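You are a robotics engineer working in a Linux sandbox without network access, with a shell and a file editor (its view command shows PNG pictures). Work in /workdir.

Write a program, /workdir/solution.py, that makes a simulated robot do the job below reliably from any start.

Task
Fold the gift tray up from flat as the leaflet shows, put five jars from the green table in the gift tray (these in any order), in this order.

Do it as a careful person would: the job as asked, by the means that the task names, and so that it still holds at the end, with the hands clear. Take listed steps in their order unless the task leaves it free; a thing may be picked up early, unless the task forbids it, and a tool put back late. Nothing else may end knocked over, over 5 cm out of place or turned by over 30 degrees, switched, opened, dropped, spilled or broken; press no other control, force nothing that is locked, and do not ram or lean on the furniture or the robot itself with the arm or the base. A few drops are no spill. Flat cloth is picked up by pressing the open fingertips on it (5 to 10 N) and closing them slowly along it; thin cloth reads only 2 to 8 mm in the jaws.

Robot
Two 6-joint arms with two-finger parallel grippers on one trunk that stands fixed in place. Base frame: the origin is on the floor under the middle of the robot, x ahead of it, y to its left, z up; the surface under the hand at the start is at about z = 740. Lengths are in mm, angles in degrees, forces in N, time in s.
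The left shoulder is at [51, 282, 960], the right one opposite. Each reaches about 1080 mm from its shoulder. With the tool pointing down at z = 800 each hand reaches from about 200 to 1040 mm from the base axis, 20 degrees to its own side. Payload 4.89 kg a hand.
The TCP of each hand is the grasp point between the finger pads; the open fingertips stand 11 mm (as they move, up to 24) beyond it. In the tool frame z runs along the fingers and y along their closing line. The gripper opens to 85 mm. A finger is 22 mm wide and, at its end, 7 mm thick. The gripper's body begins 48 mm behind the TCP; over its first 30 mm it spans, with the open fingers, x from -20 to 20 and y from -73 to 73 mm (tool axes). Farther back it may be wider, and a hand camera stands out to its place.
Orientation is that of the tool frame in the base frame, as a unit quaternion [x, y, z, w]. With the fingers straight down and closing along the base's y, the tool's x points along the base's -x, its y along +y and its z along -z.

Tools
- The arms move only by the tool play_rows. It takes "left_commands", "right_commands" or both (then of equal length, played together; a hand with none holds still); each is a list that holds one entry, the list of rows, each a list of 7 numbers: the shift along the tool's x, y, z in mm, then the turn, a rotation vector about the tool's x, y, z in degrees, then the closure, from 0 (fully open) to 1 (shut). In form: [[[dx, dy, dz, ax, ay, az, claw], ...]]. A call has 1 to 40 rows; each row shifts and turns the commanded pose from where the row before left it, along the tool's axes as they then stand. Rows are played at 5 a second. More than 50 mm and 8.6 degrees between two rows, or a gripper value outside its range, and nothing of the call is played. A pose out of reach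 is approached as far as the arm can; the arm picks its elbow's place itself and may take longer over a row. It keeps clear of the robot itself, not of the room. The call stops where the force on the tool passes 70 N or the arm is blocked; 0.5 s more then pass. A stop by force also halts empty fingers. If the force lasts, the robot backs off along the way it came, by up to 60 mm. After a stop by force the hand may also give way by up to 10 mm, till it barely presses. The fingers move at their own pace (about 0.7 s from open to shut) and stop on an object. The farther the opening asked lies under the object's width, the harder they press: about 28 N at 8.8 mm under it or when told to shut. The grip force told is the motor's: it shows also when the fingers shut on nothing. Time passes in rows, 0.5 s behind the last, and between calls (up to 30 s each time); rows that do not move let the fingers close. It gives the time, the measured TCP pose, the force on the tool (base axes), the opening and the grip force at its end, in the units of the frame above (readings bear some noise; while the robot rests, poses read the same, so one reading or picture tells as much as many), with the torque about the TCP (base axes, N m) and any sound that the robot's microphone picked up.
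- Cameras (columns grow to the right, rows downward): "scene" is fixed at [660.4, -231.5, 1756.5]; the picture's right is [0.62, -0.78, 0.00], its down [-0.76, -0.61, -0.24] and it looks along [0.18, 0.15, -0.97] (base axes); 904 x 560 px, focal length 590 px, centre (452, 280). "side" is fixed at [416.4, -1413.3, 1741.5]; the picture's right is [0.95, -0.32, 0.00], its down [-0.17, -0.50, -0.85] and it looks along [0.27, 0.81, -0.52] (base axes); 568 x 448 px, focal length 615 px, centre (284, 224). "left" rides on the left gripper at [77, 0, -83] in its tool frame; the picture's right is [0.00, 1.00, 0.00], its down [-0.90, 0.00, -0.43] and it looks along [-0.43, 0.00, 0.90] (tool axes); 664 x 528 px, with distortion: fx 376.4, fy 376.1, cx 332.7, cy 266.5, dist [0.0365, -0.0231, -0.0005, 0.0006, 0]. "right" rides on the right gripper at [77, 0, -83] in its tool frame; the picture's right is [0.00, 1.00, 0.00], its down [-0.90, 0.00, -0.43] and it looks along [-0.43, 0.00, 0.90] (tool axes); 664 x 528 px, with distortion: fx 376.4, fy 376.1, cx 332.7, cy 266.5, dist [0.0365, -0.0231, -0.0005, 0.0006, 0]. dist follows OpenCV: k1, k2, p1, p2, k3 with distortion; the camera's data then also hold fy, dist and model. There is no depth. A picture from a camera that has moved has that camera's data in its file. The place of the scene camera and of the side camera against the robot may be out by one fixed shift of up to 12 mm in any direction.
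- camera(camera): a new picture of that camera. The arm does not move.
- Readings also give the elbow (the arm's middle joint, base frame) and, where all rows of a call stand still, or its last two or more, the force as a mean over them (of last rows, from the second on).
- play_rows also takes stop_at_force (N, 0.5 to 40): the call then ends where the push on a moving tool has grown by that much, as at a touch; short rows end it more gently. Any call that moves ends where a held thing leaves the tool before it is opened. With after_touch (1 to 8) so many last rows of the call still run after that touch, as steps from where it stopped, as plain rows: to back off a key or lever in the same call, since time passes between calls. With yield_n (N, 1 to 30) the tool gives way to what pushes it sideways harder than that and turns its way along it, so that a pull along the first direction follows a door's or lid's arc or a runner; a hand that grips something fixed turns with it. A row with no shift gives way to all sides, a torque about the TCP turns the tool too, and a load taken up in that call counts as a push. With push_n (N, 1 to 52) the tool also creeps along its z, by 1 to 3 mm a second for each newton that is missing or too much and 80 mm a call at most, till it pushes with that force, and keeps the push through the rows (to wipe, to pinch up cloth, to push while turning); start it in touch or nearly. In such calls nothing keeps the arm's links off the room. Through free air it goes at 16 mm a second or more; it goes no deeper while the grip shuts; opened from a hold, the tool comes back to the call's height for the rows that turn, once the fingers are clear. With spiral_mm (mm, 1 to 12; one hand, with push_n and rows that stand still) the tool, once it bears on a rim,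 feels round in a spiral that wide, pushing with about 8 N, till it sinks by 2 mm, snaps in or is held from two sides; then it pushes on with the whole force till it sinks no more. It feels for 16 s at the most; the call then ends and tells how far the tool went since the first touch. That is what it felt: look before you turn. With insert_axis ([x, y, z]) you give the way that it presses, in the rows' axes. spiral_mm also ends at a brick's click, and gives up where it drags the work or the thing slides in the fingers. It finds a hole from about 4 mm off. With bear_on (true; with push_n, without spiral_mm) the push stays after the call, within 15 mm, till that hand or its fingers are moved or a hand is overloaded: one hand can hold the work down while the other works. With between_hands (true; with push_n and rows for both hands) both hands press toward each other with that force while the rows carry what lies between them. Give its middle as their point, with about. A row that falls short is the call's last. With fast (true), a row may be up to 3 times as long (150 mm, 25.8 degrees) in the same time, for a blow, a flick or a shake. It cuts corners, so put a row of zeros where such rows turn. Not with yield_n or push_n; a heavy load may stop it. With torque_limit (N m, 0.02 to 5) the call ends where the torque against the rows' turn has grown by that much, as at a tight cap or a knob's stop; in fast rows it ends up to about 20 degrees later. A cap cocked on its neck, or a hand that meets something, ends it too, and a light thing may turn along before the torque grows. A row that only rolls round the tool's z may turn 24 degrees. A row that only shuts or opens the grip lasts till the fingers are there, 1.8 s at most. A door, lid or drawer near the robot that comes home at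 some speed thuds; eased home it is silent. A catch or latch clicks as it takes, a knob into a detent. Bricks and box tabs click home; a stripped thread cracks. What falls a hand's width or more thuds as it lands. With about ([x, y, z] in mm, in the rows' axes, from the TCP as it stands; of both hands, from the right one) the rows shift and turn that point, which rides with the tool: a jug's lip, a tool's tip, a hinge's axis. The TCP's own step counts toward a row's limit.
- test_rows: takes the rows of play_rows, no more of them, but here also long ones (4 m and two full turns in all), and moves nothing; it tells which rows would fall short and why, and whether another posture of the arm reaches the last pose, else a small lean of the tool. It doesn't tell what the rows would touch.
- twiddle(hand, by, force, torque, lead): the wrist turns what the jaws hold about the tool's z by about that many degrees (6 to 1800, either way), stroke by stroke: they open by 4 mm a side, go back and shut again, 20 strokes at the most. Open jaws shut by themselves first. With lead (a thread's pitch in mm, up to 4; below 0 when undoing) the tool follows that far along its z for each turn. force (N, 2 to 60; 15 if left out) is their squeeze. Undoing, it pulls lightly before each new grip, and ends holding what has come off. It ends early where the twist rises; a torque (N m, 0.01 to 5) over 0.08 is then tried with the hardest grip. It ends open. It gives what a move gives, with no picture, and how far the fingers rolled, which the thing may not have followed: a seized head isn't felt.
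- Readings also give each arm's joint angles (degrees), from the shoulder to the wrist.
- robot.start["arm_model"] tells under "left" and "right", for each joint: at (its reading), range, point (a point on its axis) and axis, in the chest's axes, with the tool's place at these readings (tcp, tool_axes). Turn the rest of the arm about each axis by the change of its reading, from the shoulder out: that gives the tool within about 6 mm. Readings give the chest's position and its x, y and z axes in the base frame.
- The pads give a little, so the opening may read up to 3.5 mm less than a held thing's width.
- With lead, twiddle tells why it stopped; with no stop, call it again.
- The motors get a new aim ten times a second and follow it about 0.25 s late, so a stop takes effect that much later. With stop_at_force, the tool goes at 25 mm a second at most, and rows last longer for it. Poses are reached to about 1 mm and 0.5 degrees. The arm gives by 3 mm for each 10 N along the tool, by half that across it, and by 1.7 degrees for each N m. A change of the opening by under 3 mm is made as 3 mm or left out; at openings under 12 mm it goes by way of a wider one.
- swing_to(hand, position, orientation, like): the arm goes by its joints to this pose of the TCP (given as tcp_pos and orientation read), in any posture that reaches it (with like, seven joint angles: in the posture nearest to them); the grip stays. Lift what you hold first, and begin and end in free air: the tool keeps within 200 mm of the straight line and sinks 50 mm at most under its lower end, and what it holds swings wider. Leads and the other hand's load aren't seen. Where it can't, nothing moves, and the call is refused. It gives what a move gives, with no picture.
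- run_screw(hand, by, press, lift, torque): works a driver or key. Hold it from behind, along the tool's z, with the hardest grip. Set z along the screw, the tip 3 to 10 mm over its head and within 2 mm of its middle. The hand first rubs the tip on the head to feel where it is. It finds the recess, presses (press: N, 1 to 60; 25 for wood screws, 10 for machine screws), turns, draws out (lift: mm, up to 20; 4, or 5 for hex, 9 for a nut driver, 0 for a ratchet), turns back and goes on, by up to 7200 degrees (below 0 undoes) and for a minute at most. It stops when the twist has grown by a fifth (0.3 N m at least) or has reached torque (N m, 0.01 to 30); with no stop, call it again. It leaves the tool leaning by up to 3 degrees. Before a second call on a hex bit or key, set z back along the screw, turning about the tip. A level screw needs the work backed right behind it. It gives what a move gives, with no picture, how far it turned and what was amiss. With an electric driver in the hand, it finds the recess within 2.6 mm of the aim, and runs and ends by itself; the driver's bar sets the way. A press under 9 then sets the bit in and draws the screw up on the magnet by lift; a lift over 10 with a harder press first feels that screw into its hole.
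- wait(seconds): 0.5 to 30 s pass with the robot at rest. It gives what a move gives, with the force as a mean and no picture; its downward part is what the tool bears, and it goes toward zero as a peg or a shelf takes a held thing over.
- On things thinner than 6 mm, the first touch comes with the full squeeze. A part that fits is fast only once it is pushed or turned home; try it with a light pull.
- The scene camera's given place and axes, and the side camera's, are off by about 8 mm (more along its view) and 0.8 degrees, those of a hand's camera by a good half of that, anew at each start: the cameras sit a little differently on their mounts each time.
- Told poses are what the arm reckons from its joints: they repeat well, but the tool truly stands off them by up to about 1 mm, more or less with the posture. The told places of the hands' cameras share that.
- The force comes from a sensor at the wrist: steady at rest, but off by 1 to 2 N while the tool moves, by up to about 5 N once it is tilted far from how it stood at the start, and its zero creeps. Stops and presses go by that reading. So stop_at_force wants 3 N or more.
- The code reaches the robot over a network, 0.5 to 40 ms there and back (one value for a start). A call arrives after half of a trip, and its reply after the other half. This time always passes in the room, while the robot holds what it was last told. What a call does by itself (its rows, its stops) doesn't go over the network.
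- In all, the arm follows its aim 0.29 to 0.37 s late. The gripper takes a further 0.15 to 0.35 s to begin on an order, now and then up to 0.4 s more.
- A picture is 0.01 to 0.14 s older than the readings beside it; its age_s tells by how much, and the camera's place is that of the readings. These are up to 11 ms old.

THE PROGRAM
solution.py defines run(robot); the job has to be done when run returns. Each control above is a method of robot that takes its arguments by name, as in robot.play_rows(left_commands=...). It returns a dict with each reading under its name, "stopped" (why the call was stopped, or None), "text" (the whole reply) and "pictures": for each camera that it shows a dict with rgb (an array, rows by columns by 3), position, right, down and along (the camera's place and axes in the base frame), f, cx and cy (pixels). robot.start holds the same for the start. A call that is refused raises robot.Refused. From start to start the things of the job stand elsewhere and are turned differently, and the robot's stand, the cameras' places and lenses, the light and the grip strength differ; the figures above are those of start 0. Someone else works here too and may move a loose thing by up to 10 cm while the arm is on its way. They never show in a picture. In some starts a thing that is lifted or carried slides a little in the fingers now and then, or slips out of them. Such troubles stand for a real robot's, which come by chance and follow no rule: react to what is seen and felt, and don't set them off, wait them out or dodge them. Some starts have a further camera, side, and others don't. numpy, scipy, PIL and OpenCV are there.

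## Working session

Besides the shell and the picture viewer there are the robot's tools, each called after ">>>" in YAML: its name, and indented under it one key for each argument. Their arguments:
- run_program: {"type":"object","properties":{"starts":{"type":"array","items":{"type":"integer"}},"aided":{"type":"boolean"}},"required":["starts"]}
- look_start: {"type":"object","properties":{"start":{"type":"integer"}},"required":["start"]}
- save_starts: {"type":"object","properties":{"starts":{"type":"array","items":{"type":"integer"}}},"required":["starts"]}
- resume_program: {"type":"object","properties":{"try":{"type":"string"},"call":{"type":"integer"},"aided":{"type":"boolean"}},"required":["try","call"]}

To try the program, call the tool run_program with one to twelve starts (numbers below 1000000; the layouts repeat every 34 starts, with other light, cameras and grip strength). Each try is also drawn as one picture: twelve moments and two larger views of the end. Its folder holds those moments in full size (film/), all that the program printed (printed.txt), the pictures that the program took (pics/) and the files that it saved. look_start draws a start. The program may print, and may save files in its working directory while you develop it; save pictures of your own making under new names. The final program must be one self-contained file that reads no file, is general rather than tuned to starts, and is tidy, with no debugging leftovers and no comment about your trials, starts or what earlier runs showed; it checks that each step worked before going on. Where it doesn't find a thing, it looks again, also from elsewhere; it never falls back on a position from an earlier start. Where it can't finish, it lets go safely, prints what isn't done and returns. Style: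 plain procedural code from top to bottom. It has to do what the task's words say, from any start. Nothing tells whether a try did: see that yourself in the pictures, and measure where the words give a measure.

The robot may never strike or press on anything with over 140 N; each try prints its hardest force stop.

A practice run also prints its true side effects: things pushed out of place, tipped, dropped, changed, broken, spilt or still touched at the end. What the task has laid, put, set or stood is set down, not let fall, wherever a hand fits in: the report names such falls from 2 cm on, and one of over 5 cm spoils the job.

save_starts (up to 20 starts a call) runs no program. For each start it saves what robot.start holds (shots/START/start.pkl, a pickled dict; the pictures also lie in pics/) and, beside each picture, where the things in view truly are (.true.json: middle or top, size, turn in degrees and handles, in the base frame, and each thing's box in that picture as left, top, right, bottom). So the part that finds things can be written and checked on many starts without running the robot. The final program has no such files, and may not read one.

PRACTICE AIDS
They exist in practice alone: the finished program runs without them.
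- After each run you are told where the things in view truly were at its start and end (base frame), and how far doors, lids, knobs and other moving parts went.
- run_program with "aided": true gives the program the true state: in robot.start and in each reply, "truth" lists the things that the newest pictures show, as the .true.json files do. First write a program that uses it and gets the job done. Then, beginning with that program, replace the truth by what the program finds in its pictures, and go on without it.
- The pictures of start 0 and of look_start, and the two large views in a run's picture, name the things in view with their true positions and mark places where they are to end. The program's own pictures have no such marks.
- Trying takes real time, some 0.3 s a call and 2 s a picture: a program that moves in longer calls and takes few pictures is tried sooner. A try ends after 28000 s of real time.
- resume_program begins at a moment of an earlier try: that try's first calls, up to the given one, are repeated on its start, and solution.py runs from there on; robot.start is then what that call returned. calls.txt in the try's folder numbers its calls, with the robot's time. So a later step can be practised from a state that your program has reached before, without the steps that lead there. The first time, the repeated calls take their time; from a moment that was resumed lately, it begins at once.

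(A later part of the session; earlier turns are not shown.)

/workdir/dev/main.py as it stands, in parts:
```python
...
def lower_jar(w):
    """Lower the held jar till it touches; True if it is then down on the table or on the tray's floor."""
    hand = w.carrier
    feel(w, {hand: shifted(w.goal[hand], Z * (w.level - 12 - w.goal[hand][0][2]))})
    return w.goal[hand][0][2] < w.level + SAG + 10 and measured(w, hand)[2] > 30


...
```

```bash
cd /workdir && sed -i 's/w.level + SAG + 10 and/w.level + SAG + 5 and/' dev/main.py && ./mk && diff dev/main.py solution.py && grep -n "SAG" solution.py && cp dev/main.py dev/main_032.py
```

```text
51:SAG = 35                    # how far a jar can slide down in the fingers and still be held
594:    return w.goal[hand][0][2] < w.level + SAG + 5 and measured(w, hand)[2] > 30
600:    start = shifted(w.goal[hand], (JAR_HEIGHT + SAG + 2) * Z)
```

>>> run_program:
  starts: [111,112,113,114,115,116,117,118,119,120,121,122]
  aided: false

```text
start 111: the program ran to its end; ended at 885 s after 344 calls; force stops 0; side effects: none; picture: runs/032_start111/film.png
truly, at the start (base frame, mm): gift tray middle [716.0, 9.0, 741.0], turned -66.0 degrees; jar middle [960.0, -447.0, 769.0], turned -53.0 degrees; gift tray inside top [719.0, 10.0, 743.0], turned -66.0 degrees; jar middle [833.0, 267.0, 769.0], turned -88.0 degrees; jar middle [984.0, 211.0, 769.0], turned -138.0 degrees; jar middle [839.0, -363.0, 769.0], turned -104.0 degrees; jar middle [1013.0, 297.0, 769.0], turned -72.0 degrees; gift tray right front ear middle [682.0, -169.0, 741.0], turned to 0.0 degrees (shut 90.0, open 0.0); gift tray front wall middle [621.0, -32.0, 741.0], turned to 0.0 degrees (shut 90.0, open 0.0); gift tray right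 outer wall middle [774.0, -124.0, 741.0], turned to 0.0 degrees (shut 90.0, open 0.0); gift tray right wall top middle [786.0, -151.0, 741.0], turned to 0.0 degrees (shut 90.0, open 0.0); gift tray right inner wall middle [797.0, -178.0, 741.0], turned to 0.0 degrees (shut 90.0, open 0.0); gift tray left front ear middle [563.0, 105.0, 741.0], turned to 0.0 degrees (shut 90.0, open 0.0); gift tray left outer wall middle [658.0, 142.0, 741.0], turned to 0.0 degrees (shut 90.0, open 0.0); gift tray right back ear middle [869.0, -87.0, 741.0], turned to 0.0 degrees (shut 90.0, open 0.0)
truly, at the end (base frame, mm): gift tray middle [687.0, 1.0, 741.0], turned 90.0 degrees; jar middle [721.0, 63.0, 772.0], turned -78.0 degrees; gift tray inside top [683.0, 1.0, 743.0], turned 90.0 degrees; jar middle [723.0, -62.0, 772.0], turned -108.0 degrees; jar middle [689.0, 1.0, 772.0], turned -52.0 degrees; jar middle [650.0, 64.0, 772.0], turned -126.0 degrees; jar middle [650.0, -63.0, 772.0], turned -75.0 degrees; gift tray right wall top middle [687.0, 117.0, 795.0], turned to 89.4 degrees (shut 90.0, open 0.0); gift tray left wall top middle [687.0, -114.0, 795.0], turned to 89.5 degrees (shut 90.0, open 0.0); gift tray right back ear middle [645.0, 117.0, 767.0], turned to 89.6 degrees (shut 90.0, open 0.0); gift tray right outer wall middle [687.0, 120.0, 768.0], turned to 89.5 degrees (shut 90.0, open 0.0); gift tray left back ear middle [645.0, -114.0, 767.0], turned to 89.6 degrees (shut 90.0, open 0.0); gift tray left outer wall middle [687.0, -117.0, 768.0], turned to 89.5 degrees (shut 90.0, open 0.0); gift tray right inner wall middle [687.0, 113.0, 768.0], turned to 89.9 degrees (shut 90.0, open 0.0); gift tray left inner wall middle [687.0, -110.0, 768.0], turned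 to 89.7 degrees (shut 90.0, open 0.0); gift tray right front ear middle [730.0, 116.0, 767.0], turned to 89.6 degrees (shut 90.0, open 0.0)
truly, parts that move: gift tray right front ear turns from 90 (shut) to 0 (open) degrees: 0 at the start, -29.6 to 153.7 on the way, 89.6 at the end; gift tray front wall turns from 90 (shut) to 0 (open) degrees: 0 at the start, 0 to 147.5 on the way, 89.4 at the end; gift tray right outer wall turns from 90 (shut) to 0 (open) degrees: 0 at the start, 0 to 93.4 on the way, 89.5 at the end; gift tray right wall top turns from 90 (shut) to 0 (open) degrees: 0 at the start, 0 to 99.4 on the way, 89.4 at the end; gift tray right inner wall turns from 90 (shut) to 0 (open) degrees: 0 at the start, 0 to 108.9 on the way, 89.9 at the end; gift tray left front ear turns from 90 (shut) to 0 (open) degrees: 0 at the start, -29.6 to 153.1 on the way, 89.6 at the end; gift tray left outer wall turns from 90 (shut) to 0 (open) degrees: 0 at the start, 0 to 91.1 on the way, 89.5 at the end; gift tray right back ear turns from 90 (shut) to 0 (open) degrees: 0 at the start, -30.1 to 157 on the way, 89.6 at the end
Done: the tray is folded and holds the five jars.

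start 112: the program ran to its end; ended at 920 s after 368 calls; force stops 0; side effects: none; picture: runs/032_start112/film.png
truly, at the start (base frame, mm): gift tray middle [813.0, -14.0, 741.0], turned 110.0 degrees; jar middle [859.0, 308.0, 769.0], turned -126.0 degrees; gift tray inside top [810.0, -15.0, 743.0], turned 110.0 degrees; jar middle [976.0, -283.0, 769.0], turned -59.0 degrees; jar middle [828.0, -425.0, 769.0], turned -54.0 degrees; jar middle [912.0, 427.0, 769.0], turned -136.0 degrees; jar middle [733.0, 264.0, 769.0], turned -147.0 degrees; gift tray right inner wall middle [744.0, 178.0, 741.0], turned to 0.0 degrees (shut 90.0, open 0.0); gift tray left back ear middle [768.0, -189.0, 741.0], turned to 0.0 degrees (shut 90.0, open 0.0); gift tray right wall top middle [754.0, 150.0, 741.0], turned to 0.0 degrees (shut 90.0, open 0.0); gift tray back wall middle [716.0, -49.0, 741.0], turned to 0.0 degrees (shut 90.0, open 0.0); gift tray right outer wall middle [764.0, 122.0, 741.0], turned to 0.0 degrees (shut 90.0, open 0.0); gift tray right front ear middle [859.0, 161.0, 741.0], turned to 0.0 degrees (shut 90.0, open 0.0); gift tray right back ear middle [667.0, 92.0, 741.0], turned to 0.0 degrees (shut 90.0, open 0.0); gift tray left outer wall middle [863.0, -150.0, 741.0], turned to 0.0 degrees (shut 90.0, open 0.0); gift tray left wall top middle [873.0, -179.0, 741.0], turned to 0.0 degrees (shut 90.0, open 0.0)
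truly, at the end (base frame, mm): gift tray middle [684.0, 1.0, 741.0], turned -90.0 degrees; jar middle [721.0, 63.0, 772.0], turned -138.0 degrees; gift tray inside top [688.0, 1.0, 743.0], turned -90.0 degrees; jar middle [718.0, -61.0, 772.0], turned -54.0 degrees; jar middle [680.0, 1.0, 772.0], turned -61.0 degrees; jar middle [647.0, 64.0, 772.0], turned -136.0 degrees; jar middle [647.0, -62.0, 772.0], turned -67.0 degrees; gift tray right wall top middle [684.0, -115.0, 795.0], turned to 89.9 degrees (shut 90.0, open 0.0); gift tray left wall top middle [684.0, 116.0, 795.0], turned to 88.4 degrees (shut 90.0, open 0.0); gift tray right front ear middle [642.0, -114.0, 767.0], turned to 89.6 degrees (shut 90.0, open 0.0); gift tray left front ear middle [642.0, 116.0, 767.0], turned to 89.6 degrees (shut 90.0, open 0.0); gift tray right outer wall middle [684.0, -118.0, 768.0], turned to 89.5 degrees (shut 90.0, open 0.0); gift tray left outer wall middle [684.0, 119.0, 768.0], turned to 89.5 degrees (shut 90.0, open 0.0); gift tray right inner wall middle [684.0, -111.0, 768.0], turned to 89.4 degrees (shut 90.0, open 0.0); gift tray left inner wall middle [684.0, 112.0, 769.0], turned to 90.9 degrees (shut 90.0, open 0.0); gift tray right back ear middle [726.0, -115.0, 767.0], turned to 89.6 degrees (shut 90.0, open 0.0)
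truly, parts that move: gift tray right inner wall turns from 90 (shut) to 0 (open) degrees: 0 at the start, 0 to 110 on the way, 89.4 at the end; gift tray left back ear turns from 90 (shut) to 0 (open) degrees: 0 at the start, -32.3 to 155.4 on the way, 89.6 at the end; gift tray right wall top turns from 90 (shut) to 0 (open) degrees: 0 at the start, 0 to 99.7 on the way, 89.9 at the end; gift tray back wall turns from 90 (shut) to 0 (open) degrees: 0 at the start, 0 to 148.2 on the way, 89.4 at the end; gift tray right outer wall turns from 90 (shut) to 0 (open) degrees: 0 at the start, -0.1 to 91.7 on the way, 89.5 at the end; gift tray right front ear turns from 90 (shut) to 0 (open) degrees: 0 at the start, -30.9 to 155.5 on the way, 89.6 at the end; gift tray right back ear turns from 90 (shut) to 0 (open) degrees: 0 at the start, -32.3 to 154.4 on the way, 89.6 at the end; gift tray left outer wall turns from 90 (shut) to 0 (open) degrees: 0 at the start, 0 to 93.6 on the way, 89.5 at the end
Done: the tray is folded and holds the five jars.

start 113: the program ran to its end; ended at 855 s after 343 calls; force stops 0; side effects: none; picture: runs/032_start113/film.png
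truly, at the start (base frame, mm): gift tray middle [841.0, -33.0, 741.0], turned -83.0 degrees; jar middle [848.0, 269.0, 769.0], turned -126.0 degrees; gift tray inside top [845.0, -33.0, 743.0], turned -83.0 degrees; jar middle [929.0, -316.0, 769.0], turned -95.0 degrees; jar middle [736.0, 249.0, 769.0], turned -105.0 degrees; jar middle [766.0, -469.0, 769.0], turned -42.0 degrees; jar middle [830.0, 362.0, 769.0], turned -135.0 degrees; gift tray right front ear middle [757.0, -193.0, 741.0], turned to 0.0 degrees (shut 90.0, open 0.0); gift tray right inner wall middle [864.0, -236.0, 741.0], turned to 0.0 degrees (shut 90.0, open 0.0); gift tray right wall top middle [861.0, -207.0, 741.0], turned to 0.0 degrees (shut 90.0, open 0.0); gift tray right outer wall middle [858.0, -177.0, 741.0], turned to 0.0 degrees (shut 90.0, open 0.0); gift tray left front ear middle [723.0, 104.0, 741.0], turned to 0.0 degrees (shut 90.0, open 0.0); gift tray right back ear middle [959.0, -170.0, 741.0], turned to 0.0 degrees (shut 90.0, open 0.0); gift tray front wall middle [739.0, -45.0, 741.0], turned to 0.0 degrees (shut 90.0, open 0.0); gift tray left inner wall middle [818.0, 170.0, 741.0], turned to 0.0 degrees (shut 90.0, open 0.0); gift tray left wall top middle [821.0, 141.0, 741.0], turned to 0.0 degrees (shut 90.0, open 0.0)
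truly, at the end (base frame, mm): gift tray middle [686.0, -1.0, 741.0], turned 90.0 degrees; jar middle [723.0, 61.0, 772.0], turned -99.0 degrees; gift tray inside top [682.0, -1.0, 743.0], turned 90.0 degrees; jar middle [722.0, -64.0, 772.0], turned -38.0 degrees; jar middle [686.0, -1.0, 772.0], turned -99.0 degrees; jar middle [651.0, 62.0, 772.0], turned -116.0 degrees; jar middle [649.0, -65.0, 772.0], turned -102.0 degrees; gift tray right wall top middle [685.0, 115.0, 795.0], turned to 89.0 degrees (shut 90.0, open 0.0); gift tray left wall top middle [687.0, -116.0, 794.0], turned to 90.8 degrees (shut 90.0, open 0.0); gift tray left back ear middle [645.0, -116.0, 767.0], turned to 89.6 degrees (shut 90.0, open 0.0); gift tray right back ear middle [643.0, 114.0, 767.0], turned to 89.6 degrees (shut 90.0, open 0.0); gift tray right outer wall middle [685.0, 118.0, 768.0], turned to 89.5 degrees (shut 90.0, open 0.0); gift tray left outer wall middle [687.0, -119.0, 768.0], turned to 89.5 degrees (shut 90.0, open 0.0); gift tray right inner wall middle [685.0, 111.0, 769.0], turned to 90.2 degrees (shut 90.0, open 0.0); gift tray left inner wall middle [687.0, -112.0, 768.0], turned to 88.4 degrees (shut 90.0, open 0.0); gift tray right front ear middle [727.0, 115.0, 767.0], turned to 89.6 degrees (shut 90.0, open 0.0)
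truly, parts that move: gift tray right front ear turns from 90 (shut) to 0 (open) degrees: 0 at the start, -28.9 to 152.9 on the way, 89.6 at the end; gift tray right inner wall turns from 90 (shut) to 0 (open) degrees: 0 at the start, 0 to 109.1 on the way, 90.2 at the end; gift tray right wall top turns from 90 (shut) to 0 (open) degrees: 0 at the start, 0 to 98.6 on the way, 89 at the end; gift tray right outer wall turns from 90 (shut) to 0 (open) degrees: 0 at the start, 0 to 93.8 on the way, 89.5 at the end; gift tray left front ear turns from 90 (shut) to 0 (open) degrees: 0 at the start, -28.9 to 155.6 on the way, 89.6 at the end; gift tray right back ear turns from 90 (shut) to 0 (open) degrees: 0 at the start, -28.2 to 154.1 on the way, 89.6 at the end; gift tray front wall turns from 90 (shut) to 0 (open) degrees: 0 at the start, 0 to 147.3 on the way, 89.4 at the end; gift tray left inner wall turns from 90 (shut) to 0 (open) degrees: 0 at the start, 0 to 108.9 on the way, 88.4 at the end
Done: the tray is folded and holds the five jars.

start 114: the program ran to its end; ended at 847 s after 344 calls; force stops 0; side effects: none; picture: runs/032_start114/film.png
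truly, at the start (base frame, mm): gift tray middle [719.0, 8.0, 741.0], turned -113.0 degrees; jar middle [709.0, 360.0, 769.0], turned -102.0 degrees; gift tray inside top [722.0, 7.0, 743.0], turned -113.0 degrees; jar middle [1036.0, 252.0, 769.0], turned -112.0 degrees; jar middle [827.0, -297.0, 769.0], turned -53.0 degrees; jar middle [778.0, -404.0, 769.0], turned -48.0 degrees; jar middle [834.0, 306.0, 769.0], turned -115.0 degrees; gift tray right inner wall middle [640.0, -180.0, 741.0], turned to 0.0 degrees (shut 90.0, open 0.0); gift tray right wall top middle [651.0, -153.0, 741.0], turned to 0.0 degrees (shut 90.0, open 0.0); gift tray right outer wall middle [663.0, -125.0, 741.0], turned to 0.0 degrees (shut 90.0, open 0.0); gift tray right back ear middle [755.0, -169.0, 741.0], turned to 0.0 degrees (shut 90.0, open 0.0); gift tray right front ear middle [567.0, -90.0, 741.0], turned to 0.0 degrees (shut 90.0, open 0.0); gift tray left front ear middle [683.0, 186.0, 741.0], turned to 0.0 degrees (shut 90.0, open 0.0); gift tray front wall middle [624.0, 49.0, 741.0], turned to 0.0 degrees (shut 90.0, open 0.0); gift tray back wall middle [814.0, -32.0, 741.0], turned to 0.0 degrees (shut 90.0, open 0.0); gift tray left outer wall middle [775.0, 142.0, 741.0], turned to 0.0 degrees (shut 90.0, open 0.0)
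truly, at the end (base frame, mm): gift tray middle [683.0, 1.0, 741.0], turned 90.0 degrees; jar middle [719.0, 63.0, 772.0], turned -97.0 degrees; gift tray inside top [679.0, 1.0, 743.0], turned 90.0 degrees; jar middle [717.0, -62.0, 772.0], turned -49.0 degrees; jar middle [685.0, 0.0, 772.0], turned -63.0 degrees; jar middle [648.0, 63.0, 772.0], turned -106.0 degrees; jar middle [651.0, -61.0, 772.0], turned -101.0 degrees; gift tray right wall top middle [683.0, 116.0, 795.0], turned to 88.5 degrees (shut 90.0, open 0.0); gift tray left wall top middle [683.0, -115.0, 795.0], turned to 87.9 degrees (shut 90.0, open 0.0); gift tray left back ear middle [641.0, -114.0, 767.0], turned to 89.6 degrees (shut 90.0, open 0.0); gift tray right back ear middle [641.0, 116.0, 767.0], turned to 89.6 degrees (shut 90.0, open 0.0); gift tray left outer wall middle [683.0, -118.0, 768.0], turned to 89.5 degrees (shut 90.0, open 0.0); gift tray right outer wall middle [683.0, 119.0, 768.0], turned to 89.5 degrees (shut 90.0, open 0.0); gift tray left inner wall middle [683.0, -111.0, 769.0], turned to 91.3 degrees (shut 90.0, open 0.0); gift tray right inner wall middle [683.0, 112.0, 769.0], turned to 90.7 degrees (shut 90.0, open 0.0); gift tray right front ear middle [725.0, 116.0, 767.0], turned to 89.6 degrees (shut 90.0, open 0.0)
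truly, parts that move: gift tray right inner wall turns from 90 (shut) to 0 (open) degrees: 0 at the start, 0 to 109.1 on the way, 90.7 at the end; gift tray right wall top turns from 90 (shut) to 0 (open) degrees: 0 at the start, 0 to 99.3 on the way, 88.5 at the end; gift tray right outer wall turns from 90 (shut) to 0 (open) degrees: 0 at the start, 0 to 93.4 on the way, 89.5 at the end; gift tray right back ear turns from 90 (shut) to 0 (open) degrees: 0 at the start, -28.6 to 156.2 on the way, 89.6 at the end; gift tray right front ear turns from 90 (shut) to 0 (open) degrees: 0 at the start, -28.7 to 152.6 on the way, 89.6 at the end; gift tray left front ear turns from 90 (shut) to 0 (open) degrees: 0 at the start, -28.7 to 150.9 on the way, 89.6 at the end; gift tray front wall turns from 90 (shut) to 0 (open) degrees: 0 at the start, 0 to 147.3 on the way, 89.4 at the end; gift tray back wall turns from 90 (shut) to 0 (open) degrees: 0 at the start, 0 to 147.3 on the way, 90.3 at the end
Done: the tray is folded and holds the five jars.

start 115: the program ran to its end; ended at 903 s after 354 calls; force stops 0; side effects: none; picture: runs/032_start115/film.png
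truly, at the start (base frame, mm): gift tray middle [776.0, 52.0, 741.0], turned 75.0 degrees; jar middle [908.0, -297.0, 769.0], turned -44.0 degrees; gift tray inside top [772.0, 53.0, 743.0], turned 75.0 degrees; jar middle [1050.0, 239.0, 769.0], turned -57.0 degrees; jar middle [789.0, 338.0, 769.0], turned -118.0 degrees; jar middle [710.0, 286.0, 769.0], turned -96.0 degrees; jar middle [927.0, -400.0, 769.0], turned -55.0 degrees; gift tray left inner wall middle [722.0, -145.0, 741.0], turned to 0.0 degrees (shut 90.0, open 0.0); gift tray right back ear middle [718.0, 223.0, 741.0], turned to 0.0 degrees (shut 90.0, open 0.0); gift tray left wall top middle [730.0, -116.0, 741.0], turned to 0.0 degrees (shut 90.0, open 0.0); gift tray right inner wall middle [830.0, 249.0, 741.0], turned to 0.0 degrees (shut 90.0, open 0.0); gift tray right wall top middle [823.0, 221.0, 741.0], turned to 0.0 degrees (shut 90.0, open 0.0); gift tray left back ear middle [638.0, -65.0, 741.0], turned to 0.0 degrees (shut 90.0, open 0.0); gift tray right outer wall middle [815.0, 192.0, 741.0], turned to 0.0 degrees (shut 90.0, open 0.0); gift tray left outer wall middle [738.0, -87.0, 741.0], turned to 0.0 degrees (shut 90.0, open 0.0); gift tray back wall middle [677.0, 80.0, 741.0], turned to 0.0 degrees (shut 90.0, open 0.0)
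truly, at the end (base frame, mm): gift tray middle [690.0, 1.0, 741.0], turned -90.0 degrees; jar middle [726.0, 64.0, 772.0], turned -92.0 degrees; gift tray inside top [694.0, 1.0, 743.0], turned -90.0 degrees; jar middle [729.0, -62.0, 772.0], turned -112.0 degrees; jar middle [689.0, 1.0, 772.0], turned -83.0 degrees; jar middle [654.0, 64.0, 772.0], turned -56.0 degrees; jar middle [653.0, -63.0, 772.0], turned -17.0 degrees; gift tray left wall top middle [690.0, 116.0, 795.0], turned to 90.2 degrees (shut 90.0, open 0.0); gift tray right wall top middle [690.0, -114.0, 795.0], turned to 88.4 degrees (shut 90.0, open 0.0); gift tray left front ear middle [648.0, 116.0, 767.0], turned to 89.6 degrees (shut 90.0, open 0.0); gift tray right front ear middle [648.0, -114.0, 767.0], turned to 89.6 degrees (shut 90.0, open 0.0); gift tray left outer wall middle [690.0, 119.0, 768.0], turned to 89.5 degrees (shut 90.0, open 0.0); gift tray right outer wall middle [690.0, -118.0, 768.0], turned to 89.5 degrees (shut 90.0, open 0.0); gift tray left inner wall middle [690.0, 112.0, 768.0], turned to 89.1 degrees (shut 90.0, open 0.0); gift tray right inner wall middle [690.0, -111.0, 769.0], turned to 90.8 degrees (shut 90.0, open 0.0); gift tray left back ear middle [732.0, 116.0, 767.0], turned to 89.6 degrees (shut 90.0, open 0.0)
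truly, parts that move: gift tray left inner wall turns from 90 (shut) to 0 (open) degrees: 0 at the start, 0 to 109.8 on the way, 89.1 at the end; gift tray right back ear turns from 90 (shut) to 0 (open) degrees: 0 at the start, -27.9 to 153.2 on the way, 89.6 at the end; gift tray left wall top turns from 90 (shut) to 0 (open) degrees: 0 at the start, 0 to 98.8 on the way, 90.2 at the end; gift tray right inner wall turns from 90 (shut) to 0 (open) degrees: 0 at the start, 0 to 109.2 on the way, 90.8 at the end; gift tray right wall top turns from 90 (shut) to 0 (open) degrees: 0 at the start, 0 to 99.6 on the way, 88.4 at the end; gift tray left back ear turns from 90 (shut) to 0 (open) degrees: 0 at the start, -27.9 to 153 on the way, 89.6 at the end; gift tray right outer wall turns from 90 (shut) to 0 (open) degrees: 0 at the start, -0.1 to 90.5 on the way, 89.5 at the end; gift tray left outer wall turns from 90 (shut) to 0 (open) degrees: 0 at the start, 0 to 93.5 on the way, 89.5 at the end
Done: the tray is folded and holds the five jars.

start 116: the program ran to its end; ended at 867 s after 340 calls; force stops 0; side effects: none; picture: runs/032_start116/film.png
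truly, at the start (base frame, mm): gift tray middle [810.0, -1.0, 741.0], turned 97.0 degrees; jar middle [890.0, 307.0, 769.0], turned -118.0 degrees; gift tray inside top [806.0, -1.0, 743.0], turned 97.0 degrees; jar middle [948.0, -398.0, 769.0], turned -76.0 degrees; jar middle [816.0, -327.0, 769.0], turned -86.0 degrees; jar middle [1055.0, 264.0, 769.0], turned -55.0 degrees; jar middle [797.0, 270.0, 769.0], turned -99.0 degrees; gift tray left back ear middle [727.0, -161.0, 741.0], turned to 0.0 degrees (shut 90.0, open 0.0); gift tray right back ear middle [691.0, 136.0, 741.0], turned to 0.0 degrees (shut 90.0, open 0.0); gift tray right inner wall middle [786.0, 202.0, 741.0], turned to 0.0 degrees (shut 90.0, open 0.0); gift tray back wall middle [708.0, -13.0, 741.0], turned to 0.0 degrees (shut 90.0, open 0.0); gift tray right wall top middle [790.0, 173.0, 741.0], turned to 0.0 degrees (shut 90.0, open 0.0); gift tray right outer wall middle [793.0, 143.0, 741.0], turned to 0.0 degrees (shut 90.0, open 0.0); gift tray left outer wall middle [827.0, -145.0, 741.0], turned to 0.0 degrees (shut 90.0, open 0.0); gift tray left wall top middle [831.0, -174.0, 741.0], turned to 0.0 degrees (shut 90.0, open 0.0); gift tray left inner wall middle [834.0, -203.0, 741.0], turned to 0.0 degrees (shut 90.0, open 0.0)
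truly, at the end (base frame, mm): gift tray middle [744.0, 0.0, 741.0], turned -90.0 degrees; jar middle [781.0, 62.0, 772.0], turned -93.0 degrees; gift tray inside top [748.0, 0.0, 743.0], turned -90.0 degrees; jar middle [781.0, -63.0, 772.0], turned -94.0 degrees; jar middle [743.0, -1.0, 772.0], turned -111.0 degrees; jar middle [711.0, 65.0, 772.0], turned -77.0 degrees; jar middle [706.0, -62.0, 772.0], turned -47.0 degrees; gift tray right wall top middle [744.0, -115.0, 795.0], turned to 89.8 degrees (shut 90.0, open 0.0); gift tray left wall top middle [744.0, 115.0, 795.0], turned to 87.8 degrees (shut 90.0, open 0.0); gift tray right front ear middle [702.0, -115.0, 767.0], turned to 89.6 degrees (shut 90.0, open 0.0); gift tray left front ear middle [702.0, 115.0, 767.0], turned to 89.6 degrees (shut 90.0, open 0.0); gift tray right outer wall middle [744.0, -119.0, 768.0], turned to 89.5 degrees (shut 90.0, open 0.0); gift tray left outer wall middle [744.0, 119.0, 768.0], turned to 89.5 degrees (shut 90.0, open 0.0); gift tray right inner wall middle [744.0, -111.0, 768.0], turned to 89.4 degrees (shut 90.0, open 0.0); gift tray left inner wall middle [744.0, 111.0, 769.0], turned to 91.4 degrees (shut 90.0, open 0.0)
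truly, parts that move: gift tray left back ear turns from 90 (shut) to 0 (open) degrees: 0 at the start, -35.1 to 155.6 on the way, 89.6 at the end; gift tray right back ear turns from 90 (shut) to 0 (open) degrees: 0 at the start, -35.1 to 155.1 on the way, 89.6 at the end; gift tray right inner wall turns from 90 (shut) to 0 (open) degrees: 0 at the start, 0 to 108.3 on the way, 89.4 at the end; gift tray back wall turns from 90 (shut) to 0 (open) degrees: 0 at the start, 0 to 148.9 on the way, 89.4 at the end; gift tray right wall top turns from 90 (shut) to 0 (open) degrees: 0 at the start, 0 to 99.7 on the way, 89.8 at the end; gift tray right outer wall turns from 90 (shut) to 0 (open) degrees: 0 at the start, 0 to 91.5 on the way, 89.5 at the end; gift tray left outer wall turns from 90 (shut) to 0 (open) degrees: 0 at the start, 0 to 93.2 on the way, 89.5 at the end; gift tray left wall top turns from 90 (shut) to 0 (open) degrees: 0 at the start, 0 to 99.5 on the way, 87.8 at the end
Done: the tray is folded and holds the five jars.

start 117: the program ran to its end; ended at 880 s after 351 calls; force stops 0; side effects: none; picture: runs/032_start117/film.png
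truly, at the start (base frame, mm): gift tray middle [771.0, 29.0, 741.0], turned -114.0 degrees; jar middle [865.0, -265.0, 769.0], turned -67.0 degrees; gift tray inside top [775.0, 27.0, 743.0], turned -114.0 degrees; jar middle [845.0, 403.0, 769.0], turned -71.0 degrees; jar middle [908.0, 265.0, 769.0], turned -91.0 degrees; jar middle [929.0, -354.0, 769.0], turned -46.0 degrees; jar middle [1021.0, 291.0, 769.0], turned -94.0 degrees; gift tray right inner wall middle [688.0, -158.0, 741.0], turned to 0.0 degrees (shut 90.0, open 0.0); gift tray right wall top middle [700.0, -131.0, 741.0], turned to 0.0 degrees (shut 90.0, open 0.0); gift tray right outer wall middle [712.0, -104.0, 741.0], turned to 0.0 degrees (shut 90.0, open 0.0); gift tray right front ear middle [618.0, -66.0, 741.0], turned to 0.0 degrees (shut 90.0, open 0.0); gift tray right back ear middle [804.0, -149.0, 741.0], turned to 0.0 degrees (shut 90.0, open 0.0); gift tray front wall middle [677.0, 71.0, 741.0], turned to 0.0 degrees (shut 90.0, open 0.0); gift tray back wall middle [866.0, -13.0, 741.0], turned to 0.0 degrees (shut 90.0, open 0.0); gift tray left front ear middle [739.0, 207.0, 741.0], turned to 0.0 degrees (shut 90.0, open 0.0); gift tray left outer wall middle [830.0, 161.0, 741.0], turned to 0.0 degrees (shut 90.0, open 0.0)
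truly, at the end (base frame, mm): gift tray middle [695.0, 0.0, 741.0], turned 90.0 degrees; jar middle [730.0, 64.0, 772.0], turned -83.0 degrees; gift tray inside top [691.0, 0.0, 743.0], turned 90.0 degrees; jar middle [731.0, -61.0, 772.0], turned -69.0 degrees; jar middle [698.0, 1.0, 772.0], turned -78.0 degrees; jar middle [660.0, 63.0, 772.0], turned -50.0 degrees; jar middle [659.0, -62.0, 772.0], turned -85.0 degrees; gift tray right wall top middle [694.0, 115.0, 795.0], turned to 88.0 degrees (shut 90.0, open 0.0); gift tray left wall top middle [695.0, -115.0, 794.0], turned to 92.3 degrees (shut 90.0, open 0.0); gift tray right back ear middle [652.0, 115.0, 767.0], turned to 89.6 degrees (shut 90.0, open 0.0); gift tray left back ear middle [653.0, -115.0, 767.0], turned to 89.6 degrees (shut 90.0, open 0.0); gift tray right outer wall middle [694.0, 119.0, 768.0], turned to 89.5 degrees (shut 90.0, open 0.0); gift tray left outer wall middle [695.0, -118.0, 768.0], turned to 89.5 degrees (shut 90.0, open 0.0); gift tray right inner wall middle [694.0, 112.0, 769.0], turned to 91.2 degrees (shut 90.0, open 0.0); gift tray left inner wall middle [695.0, -111.0, 768.0], turned to 86.9 degrees (shut 90.0, open 0.0); gift tray right front ear middle [736.0, 116.0, 767.0], turned to 89.6 degrees (shut 90.0, open 0.0)
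truly, parts that move: gift tray right inner wall turns from 90 (shut) to 0 (open) degrees: 0 at the start, 0 to 107.3 on the way, 91.2 at the end; gift tray right wall top turns from 90 (shut) to 0 (open) degrees: 0 at the start, 0 to 99.3 on the way, 88 at the end; gift tray right outer wall turns from 90 (shut) to 0 (open) degrees: 0 at the start, 0 to 93.4 on the way, 89.5 at the end; gift tray right front ear turns from 90 (shut) to 0 (open) degrees: 0 at the start, -30.9 to 151.5 on the way, 89.6 at the end; gift tray right back ear turns from 90 (shut) to 0 (open) degrees: 0 at the start, -30.2 to 156.3 on the way, 89.6 at the end; gift tray front wall turns from 90 (shut) to 0 (open) degrees: 0 at the start, 0 to 147.9 on the way, 89.4 at the end; gift tray back wall turns from 90 (shut) to 0 (open) degrees: 0 at the start, 0 to 147.7 on the way, 90.3 at the end; gift tray left front ear turns from 90 (shut) to 0 (open) degrees: 0 at the start, -30.9 to 154.6 on the way, 89.6 at the end
Done: the tray is folded and holds the five jars.

start 118: the program ran to its end; ended at 951 s after 369 calls; force stops 0; side effects: none; picture: runs/032_start118/film.png
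truly, at the start (base frame, mm): gift tray middle [759.0, 63.0, 741.0], turned 57.0 degrees; jar middle [875.0, -253.0, 769.0], turned -106.0 degrees; gift tray inside top [756.0, 65.0, 743.0], turned 57.0 degrees; jar middle [863.0, -394.0, 769.0], turned -57.0 degrees; jar middle [1005.0, 262.0, 769.0], turned -66.0 degrees; jar middle [757.0, 301.0, 769.0], turned -146.0 degrees; jar middle [714.0, 395.0, 769.0], turned -98.0 degrees; gift tray right back ear middle [754.0, 244.0, 742.0], turned to 0.0 degrees (shut 90.0, open 0.0); gift tray left inner wall middle [649.0, -109.0, 741.0], turned to 0.0 degrees (shut 90.0, open 0.0); gift tray left wall top middle [665.0, -84.0, 741.0], turned to 0.0 degrees (shut 90.0, open 0.0); gift tray left front ear middle [764.0, -118.0, 741.0], turned to -0.0 degrees (shut 90.0, open 0.0); gift tray left outer wall middle [681.0, -59.0, 741.0], turned to -0.0 degrees (shut 90.0, open 0.0); gift tray right wall top middle [854.0, 210.0, 741.0], turned to 0.0 degrees (shut 90.0, open 0.0); gift tray right inner wall middle [869.0, 235.0, 741.0], turned to 0.0 degrees (shut 90.0, open 0.0); gift tray right outer wall middle [837.0, 185.0, 741.0], turned to 0.0 degrees (shut 90.0, open 0.0); gift tray back wall middle [672.0, 119.0, 741.0], turned to -0.0 degrees (shut 90.0, open 0.0)
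truly, at the end (base frame, mm): gift tray middle [689.0, 1.0, 741.0], turned -90.0 degrees; jar middle [722.0, -62.0, 772.0], turned -146.0 degrees; gift tray inside top [693.0, 1.0, 743.0], turned -90.0 degrees; jar middle [724.0, 64.0, 772.0], turned -95.0 degrees; jar middle [688.0, 2.0, 772.0], turned -58.0 degrees; jar middle [653.0, 64.0, 772.0], turned -118.0 degrees; jar middle [654.0, -62.0, 772.0], turned -56.0 degrees; gift tray left wall top middle [688.0, 116.0, 795.0], turned to 88.5 degrees (shut 90.0, open 0.0); gift tray right wall top middle [690.0, -115.0, 794.0], turned to 90.5 degrees (shut 90.0, open 0.0); gift tray left front ear middle [646.0, 116.0, 767.0], turned to 89.6 degrees (shut 90.0, open 0.0); gift tray right front ear middle [648.0, -115.0, 767.0], turned to 89.6 degrees (shut 90.0, open 0.0); gift tray left outer wall middle [688.0, 119.0, 768.0], turned to 89.5 degrees (shut 90.0, open 0.0); gift tray right outer wall middle [690.0, -118.0, 768.0], turned to 89.5 degrees (shut 90.0, open 0.0); gift tray left inner wall middle [688.0, 112.0, 769.0], turned to 90.7 degrees (shut 90.0, open 0.0); gift tray right inner wall middle [690.0, -111.0, 768.0], turned to 88.7 degrees (shut 90.0, open 0.0); gift tray left back ear middle [731.0, 116.0, 767.0], turned to 89.6 degrees (shut 90.0, open 0.0)
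truly, parts that move: gift tray right back ear turns from 90 (shut) to 0 (open) degrees: 0 at the start, -29.1 to 155.5 on the way, 89.6 at the end; gift tray left inner wall turns from 90 (shut) to 0 (open) degrees: 0 at the start, 0 to 109.6 on the way, 90.7 at the end; gift tray left wall top turns from 90 (shut) to 0 (open) degrees: 0 at the start, -0.1 to 99.7 on the way, 88.5 at the end; gift tray left front ear turns from 90 (shut) to 0 (open) degrees: -0 at the start, -28.7 to 156.9 on the way, 89.6 at the end; gift tray left outer wall turns from 90 (shut) to 0 (open) degrees: -0 at the start, -0 to 93.4 on the way, 89.5 at the end; gift tray right wall top turns from 90 (shut) to 0 (open) degrees: 0 at the start, 0 to 99.7 on the way, 90.5 at the end; gift tray right inner wall turns from 90 (shut) to 0 (open) degrees: 0 at the start, 0 to 108.8 on the way, 88.7 at the end; gift tray right outer wall turns from 90 (shut) to 0 (open) degrees: 0 at the start, -0.1 to 92 on the way, 89.5 at the end
Done: the tray is folded and holds the five jars.

start 119: the program ran to its end; ended at 885 s after 340 calls; force stops 0; side effects: none; picture: runs/032_start119/film.png
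truly, at the start (base frame, mm): gift tray middle [849.0, 2.0, 741.0], turned -93.0 degrees; jar middle [883.0, 438.0, 769.0], turned -131.0 degrees; gift tray inside top [853.0, 1.0, 743.0], turned -93.0 degrees; jar middle [994.0, -383.0, 769.0], turned -108.0 degrees; jar middle [994.0, 326.0, 769.0], turned -109.0 degrees; jar middle [885.0, -263.0, 769.0], turned -102.0 degrees; jar middle [835.0, 325.0, 769.0], turned -92.0 degrees; gift tray left front ear middle [755.0, 156.0, 741.0], turned to 0.0 degrees (shut 90.0, open 0.0); gift tray left inner wall middle [860.0, 206.0, 741.0], turned to 0.0 degrees (shut 90.0, open 0.0); gift tray left wall top middle [858.0, 176.0, 741.0], turned to 0.0 degrees (shut 90.0, open 0.0); gift tray left outer wall middle [857.0, 146.0, 741.0], turned to 0.0 degrees (shut 90.0, open 0.0); gift tray front wall middle [746.0, 7.0, 741.0], turned to 0.0 degrees (shut 90.0, open 0.0)
truly, at the end (base frame, mm): gift tray middle [741.0, 1.0, 741.0], turned 90.0 degrees; jar middle [777.0, -63.0, 772.0], turned -111.0 degrees; gift tray inside top [737.0, 1.0, 743.0], turned 90.0 degrees; jar middle [778.0, 63.0, 772.0], turned -84.0 degrees; jar middle [742.0, 0.0, 772.0], turned -131.0 degrees; jar middle [705.0, 64.0, 772.0], turned -103.0 degrees; jar middle [705.0, -63.0, 772.0], turned -111.0 degrees; gift tray right wall top middle [741.0, 116.0, 795.0], turned to 87.0 degrees (shut 90.0, open 0.0); gift tray left wall top middle [741.0, -114.0, 795.0], turned to 88.9 degrees (shut 90.0, open 0.0); gift tray right back ear middle [699.0, 116.0, 767.0], turned to 89.6 degrees (shut 90.0, open 0.0); gift tray left back ear middle [699.0, -114.0, 767.0], turned to 89.6 degrees (shut 90.0, open 0.0); gift tray left outer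 wall middle [741.0, -118.0, 768.0], turned to 89.5 degrees (shut 90.0, open 0.0); gift tray right outer wall middle [741.0, 119.0, 768.0], turned to 89.5 degrees (shut 90.0, open 0.0); gift tray right inner wall middle [741.0, 112.0, 769.0], turned to 92.3 degrees (shut 90.0, open 0.0); gift tray left inner wall middle [741.0, -111.0, 769.0], turned to 90.3 degrees (shut 90.0, open 0.0)
truly, parts that move: gift tray left front ear turns from 90 (shut) to 0 (open) degrees: 0 at the start, -27.9 to 152.2 on the way, 89.6 at the end; gift tray left inner wall turns from 90 (shut) to 0 (open) degrees: 0 at the start, 0 to 108.8 on the way, 90.3 at the end; gift tray left wall top turns from 90 (shut) to 0 (open) degrees: 0 at the start, 0 to 99.7 on the way, 88.9 at the end; gift tray left outer wall turns from 90 (shut) to 0 (open) degrees: 0 at the start, -0.1 to 91.4 on the way, 89.5 at the end; gift tray front wall turns from 90 (shut) to 0 (open) degrees: 0 at the start, 0 to 146.8 on the way, 89.4 at the end; gift tray right front ear turns from 90 (shut) to 0 (open) degrees: 0 at the start, -27.9 to 154.5 on the way, 89.6 at the end; gift tray right outer wall turns from 90 (shut) to 0 (open) degrees: 0 at the start, 0 to 93.3 on the way, 89.5 at the end; gift tray right wall top turns from 90 (shut) to 0 (open) degrees: 0 at the start, 0 to 94.9 on the way, 87 at the end
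Done: the tray is folded and holds the five jars.

start 120: the program ran to its end; ended at 846 s after 344 calls; force stops 0; side effects: none; picture: runs/032_start120/film.png
truly, at the start (base frame, mm): gift tray middle [765.0, -85.0, 741.0], turned -92.0 degrees; jar middle [815.0, -442.0, 769.0], turned -84.0 degrees; gift tray inside top [769.0, -86.0, 743.0], turned -92.0 degrees; jar middle [742.0, 242.0, 769.0], turned -103.0 degrees; jar middle [758.0, 317.0, 769.0], turned -78.0 degrees; jar middle [850.0, 274.0, 769.0], turned -66.0 degrees; jar middle [909.0, -300.0, 769.0], turned -115.0 degrees; gift tray right front ear middle [658.0, -232.0, 741.0], turned to 0.0 degrees (shut 90.0, open 0.0); gift tray right wall top middle [759.0, -260.0, 741.0], turned to 0.0 degrees (shut 90.0, open 0.0); gift tray right inner wall middle [759.0, -290.0, 741.0], turned to 0.0 degrees (shut 90.0, open 0.0); gift tray right outer wall middle [760.0, -230.0, 741.0], turned to 0.0 degrees (shut 90.0, open 0.0); gift tray left front ear middle [667.0, 67.0, 741.0], turned to 0.0 degrees (shut 90.0, open 0.0); gift tray left inner wall middle [771.0, 119.0, 741.0], turned to 0.0 degrees (shut 90.0, open 0.0); gift tray front wall middle [662.0, -82.0, 741.0], turned to 0.0 degrees (shut 90.0, open 0.0); gift tray left wall top middle [770.0, 89.0, 741.0], turned to 0.0 degrees (shut 90.0, open 0.0); gift tray left outer wall middle [769.0, 59.0, 741.0], turned to 0.0 degrees (shut 90.0, open 0.0)
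truly, at the end (base frame, mm): gift tray middle [691.0, -1.0, 741.0], turned 90.0 degrees; jar middle [728.0, 64.0, 772.0], turned -97.0 degrees; gift tray inside top [687.0, -1.0, 743.0], turned 90.0 degrees; jar middle [728.0, -63.0, 772.0], turned -69.0 degrees; jar middle [691.0, 0.0, 772.0], turned -82.0 degrees; jar middle [656.0, 61.0, 772.0], turned -56.0 degrees; jar middle [657.0, -63.0, 772.0], turned -123.0 degrees; gift tray left wall top middle [691.0, -116.0, 795.0], turned to 89.9 degrees (shut 90.0, open 0.0); gift tray right wall top middle [692.0, 114.0, 795.0], turned to 89.2 degrees (shut 90.0, open 0.0); gift tray left back ear middle [649.0, -116.0, 767.0], turned to 89.6 degrees (shut 90.0, open 0.0); gift tray right back ear middle [650.0, 114.0, 767.0], turned to 89.6 degrees (shut 90.0, open 0.0); gift tray left outer wall middle [691.0, -120.0, 768.0], turned to 89.5 degrees (shut 90.0, open 0.0); gift tray right outer wall middle [692.0, 117.0, 768.0], turned to 89.5 degrees (shut 90.0, open 0.0); gift tray left inner wall middle [691.0, -112.0, 768.0], turned to 89.3 degrees (shut 90.0, open 0.0); gift tray right inner wall middle [692.0, 110.0, 769.0], turned to 90.1 degrees (shut 90.0, open 0.0); gift tray left front ear middle [734.0, -116.0, 767.0], turned to 89.6 degrees (shut 90.0, open 0.0)
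truly, parts that move: gift tray right front ear turns from 90 (shut) to 0 (open) degrees: 0 at the start, -37.1 to 155.4 on the way, 89.6 at the end; gift tray right wall top turns from 90 (shut) to 0 (open) degrees: 0 at the start, 0 to 99.3 on the way, 89.2 at the end; gift tray right inner wall turns from 90 (shut) to 0 (open) degrees: 0 at the start, 0 to 108.3 on the way, 90.1 at the end; gift tray right outer wall turns from 90 (shut) to 0 (open) degrees: 0 at the start, 0 to 93.3 on the way, 89.5 at the end; gift tray left front ear turns from 90 (shut) to 0 (open) degrees: 0 at the start, -37.1 to 155.3 on the way, 89.6 at the end; gift tray left inner wall turns from 90 (shut) to 0 (open) degrees: 0 at the start, 0 to 108.1 on the way, 89.3 at the end; gift tray front wall turns from 90 (shut) to 0 (open) degrees: 0 at the start, 0 to 149.5 on the way, 89.4 at the end; gift tray left wall top turns from 90 (shut) to 0 (open) degrees: 0 at the start, 0 to 99.6 on the way, 89.9 at the end
Done: the tray is folded and holds the five jars.

start 121: the program ran to its end; ended at 963 s after 387 calls; force stops 0; side effects: none; picture: runs/032_start121/film.png
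truly, at the start (base frame, mm): gift tray middle [769.0, 42.0, 741.0], turned 114.0 degrees; jar middle [967.0, 402.0, 769.0], turned -81.0 degrees; gift tray inside top [765.0, 41.0, 743.0], turned 114.0 degrees; jar middle [849.0, -280.0, 769.0], turned -76.0 degrees; jar middle [851.0, 251.0, 769.0], turned -78.0 degrees; jar middle [944.0, 210.0, 769.0], turned -101.0 degrees; jar middle [963.0, -397.0, 769.0], turned -99.0 degrees; gift tray right inner wall middle [687.0, 229.0, 741.0], turned to 0.0 degrees (shut 90.0, open 0.0); gift tray right back ear middle [616.0, 138.0, 741.0], turned to 0.0 degrees (shut 90.0, open 0.0); gift tray right wall top middle [699.0, 203.0, 741.0], turned to 0.0 degrees (shut 90.0, open 0.0); gift tray right outer wall middle [711.0, 175.0, 741.0], turned to 0.0 degrees (shut 90.0, open 0.0); gift tray right front ear middle [802.0, 220.0, 741.0], turned to 0.0 degrees (shut 90.0, open 0.0); gift tray left back ear middle [736.0, -135.0, 741.0], turned to 0.0 degrees (shut 90.0, open 0.0); gift tray back wall middle [675.0, 1.0, 741.0], turned to 0.0 degrees (shut 90.0, open 0.0); gift tray left inner wall middle [851.0, -145.0, 741.0], turned to 0.0 degrees (shut 90.0, open 0.0); gift tray left wall top middle [839.0, -118.0, 741.0], turned to 0.0 degrees (shut 90.0, open 0.0)
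truly, at the end (base frame, mm): gift tray middle [684.0, 0.0, 741.0], turned -90.0 degrees; jar middle [720.0, 63.0, 772.0], turned -71.0 degrees; gift tray inside top [688.0, 0.0, 743.0], turned -90.0 degrees; jar middle [721.0, -63.0, 772.0], turned -64.0 degrees; jar middle [686.0, -1.0, 772.0], turned -100.0 degrees; jar middle [646.0, 63.0, 772.0], turned -80.0 degrees; jar middle [649.0, -63.0, 772.0], turned -103.0 degrees; gift tray right wall top middle [685.0, -115.0, 795.0], turned to 89.8 degrees (shut 90.0, open 0.0); gift tray left wall top middle [684.0, 115.0, 795.0], turned to 89.5 degrees (shut 90.0, open 0.0); gift tray right front ear middle [643.0, -115.0, 767.0], turned to 89.6 degrees (shut 90.0, open 0.0); gift tray left front ear middle [642.0, 115.0, 767.0], turned to 89.6 degrees (shut 90.0, open 0.0); gift tray right outer wall middle [685.0, -119.0, 768.0], turned to 89.5 degrees (shut 90.0, open 0.0); gift tray left outer wall middle [684.0, 119.0, 768.0], turned to 89.5 degrees (shut 90.0, open 0.0); gift tray right inner wall middle [685.0, -111.0, 768.0], turned to 89.4 degrees (shut 90.0, open 0.0); gift tray left inner wall middle [684.0, 111.0, 768.0], turned to 89.7 degrees (shut 90.0, open 0.0); gift tray left back ear middle [726.0, 115.0, 767.0], turned to 89.6 degrees (shut 90.0, open 0.0)
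truly, parts that move: gift tray right inner wall turns from 90 (shut) to 0 (open) degrees: 0 at the start, 0 to 109.4 on the way, 89.4 at the end; gift tray right back ear turns from 90 (shut) to 0 (open) degrees: 0 at the start, -33.7 to 156.2 on the way, 89.6 at the end; gift tray right wall top turns from 90 (shut) to 0 (open) degrees: 0 at the start, 0 to 99.7 on the way, 89.8 at the end; gift tray right outer wall turns from 90 (shut) to 0 (open) degrees: 0 at the start, 0 to 91.9 on the way, 89.5 at the end; gift tray right front ear turns from 90 (shut) to 0 (open) degrees: 0 at the start, -28.9 to 155.4 on the way, 89.6 at the end; gift tray left back ear turns from 90 (shut) to 0 (open) degrees: 0 at the start, -33.7 to 153 on the way, 89.6 at the end; gift tray back wall turns from 90 (shut) to 0 (open) degrees: 0 at the start, 0 to 148.6 on the way, 89.4 at the end; gift tray left inner wall turns from 90 (shut) to 0 (open) degrees: 0 at the start, 0 to 108.9 on the way, 89.7 at the end
Done: the tray is folded and holds the five jars.

start 122: the program ran to its end; ended at 827 s after 326 calls; force stops 0; side effects: none; picture: runs/032_start122/film.png
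truly, at the start (base frame, mm): gift tray middle [839.0, -105.0, 741.0], turned -78.0 degrees; jar middle [995.0, -376.0, 769.0], turned -74.0 degrees; gift tray inside top [843.0, -104.0, 743.0], turned -78.0 degrees; jar middle [852.0, 196.0, 769.0], turned -86.0 degrees; jar middle [774.0, -384.0, 769.0], turned -55.0 degrees; jar middle [1010.0, 248.0, 769.0], turned -70.0 degrees; jar middle [767.0, 289.0, 769.0], turned -84.0 degrees; gift tray left front ear middle [710.0, 21.0, 741.0], turned to 0.0 degrees (shut 90.0, open 0.0); gift tray left inner wall middle [798.0, 95.0, 741.0], turned to 0.0 degrees (shut 90.0, open 0.0); gift tray front wall middle [738.0, -126.0, 741.0], turned to 0.0 degrees (shut 90.0, open 0.0); gift tray left wall top middle [804.0, 66.0, 741.0], turned to 0.0 degrees (shut 90.0, open 0.0); gift tray right front ear middle [769.0, -272.0, 741.0], turned to 0.0 degrees (shut 90.0, open 0.0); gift tray left outer wall middle [810.0, 37.0, 741.0], turned to 0.0 degrees (shut 90.0, open 0.0)
truly, at the end (base frame, mm): gift tray middle [690.0, -1.0, 741.0], turned 90.0 degrees; jar middle [728.0, 63.0, 772.0], turned -74.0 degrees; gift tray inside top [686.0, -1.0, 743.0], turned 90.0 degrees; jar middle [724.0, -65.0, 772.0], turned -60.0 degrees; jar middle [691.0, -1.0, 772.0], turned -71.0 degrees; jar middle [655.0, 63.0, 772.0], turned -78.0 degrees; jar middle [653.0, -62.0, 772.0], turned -61.0 degrees; gift tray left wall top middle [690.0, -116.0, 795.0], turned to 90.0 degrees (shut 90.0, open 0.0); gift tray right wall top middle [691.0, 114.0, 795.0], turned to 89.7 degrees (shut 90.0, open 0.0); gift tray left back ear middle [648.0, -116.0, 767.0], turned to 89.6 degrees (shut 90.0, open 0.0); gift tray right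 back ear middle [649.0, 114.0, 767.0], turned to 89.6 degrees (shut 90.0, open 0.0); gift tray left outer wall middle [690.0, -120.0, 768.0], turned to 89.5 degrees (shut 90.0, open 0.0); gift tray right outer wall middle [691.0, 117.0, 768.0], turned to 89.5 degrees (shut 90.0, open 0.0); gift tray left inner wall middle [690.0, -113.0, 768.0], turned to 89.2 degrees (shut 90.0, open 0.0); gift tray right inner wall middle [691.0, 110.0, 768.0], turned to 89.5 degrees (shut 90.0, open 0.0); gift tray left front ear middle [732.0, -117.0, 767.0], turned to 89.6 degrees (shut 90.0, open 0.0)
truly, parts that move: gift tray left front ear turns from 90 (shut) to 0 (open) degrees: 0 at the start, -28.8 to 154.1 on the way, 89.6 at the end; gift tray left inner wall turns from 90 (shut) to 0 (open) degrees: 0 at the start, 0 to 109 on the way, 89.2 at the end; gift tray front wall turns from 90 (shut) to 0 (open) degrees: 0 at the start, 0 to 147.3 on the way, 89.4 at the end; gift tray left wall top turns from 90 (shut) to 0 (open) degrees: 0 at the start, 0 to 99.7 on the way, 90 at the end; gift tray right front ear turns from 90 (shut) to 0 (open) degrees: 0 at the start, -28.8 to 155.6 on the way, 89.6 at the end; gift tray left outer wall turns from 90 (shut) to 0 (open) degrees: 0 at the start, -0.1 to 91.9 on the way, 89.5 at the end; gift tray left back ear turns from 90 (shut) to 0 (open) degrees: 0 at the start, -30.2 to 156.1 on the way, 89.6 at the end; gift tray back wall turns from 90 (shut) to 0 (open) degrees: 0 at the start, 0 to 147.7 on the way, 90.3 at the end
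Done: the tray is folded and holds the five jars.
```

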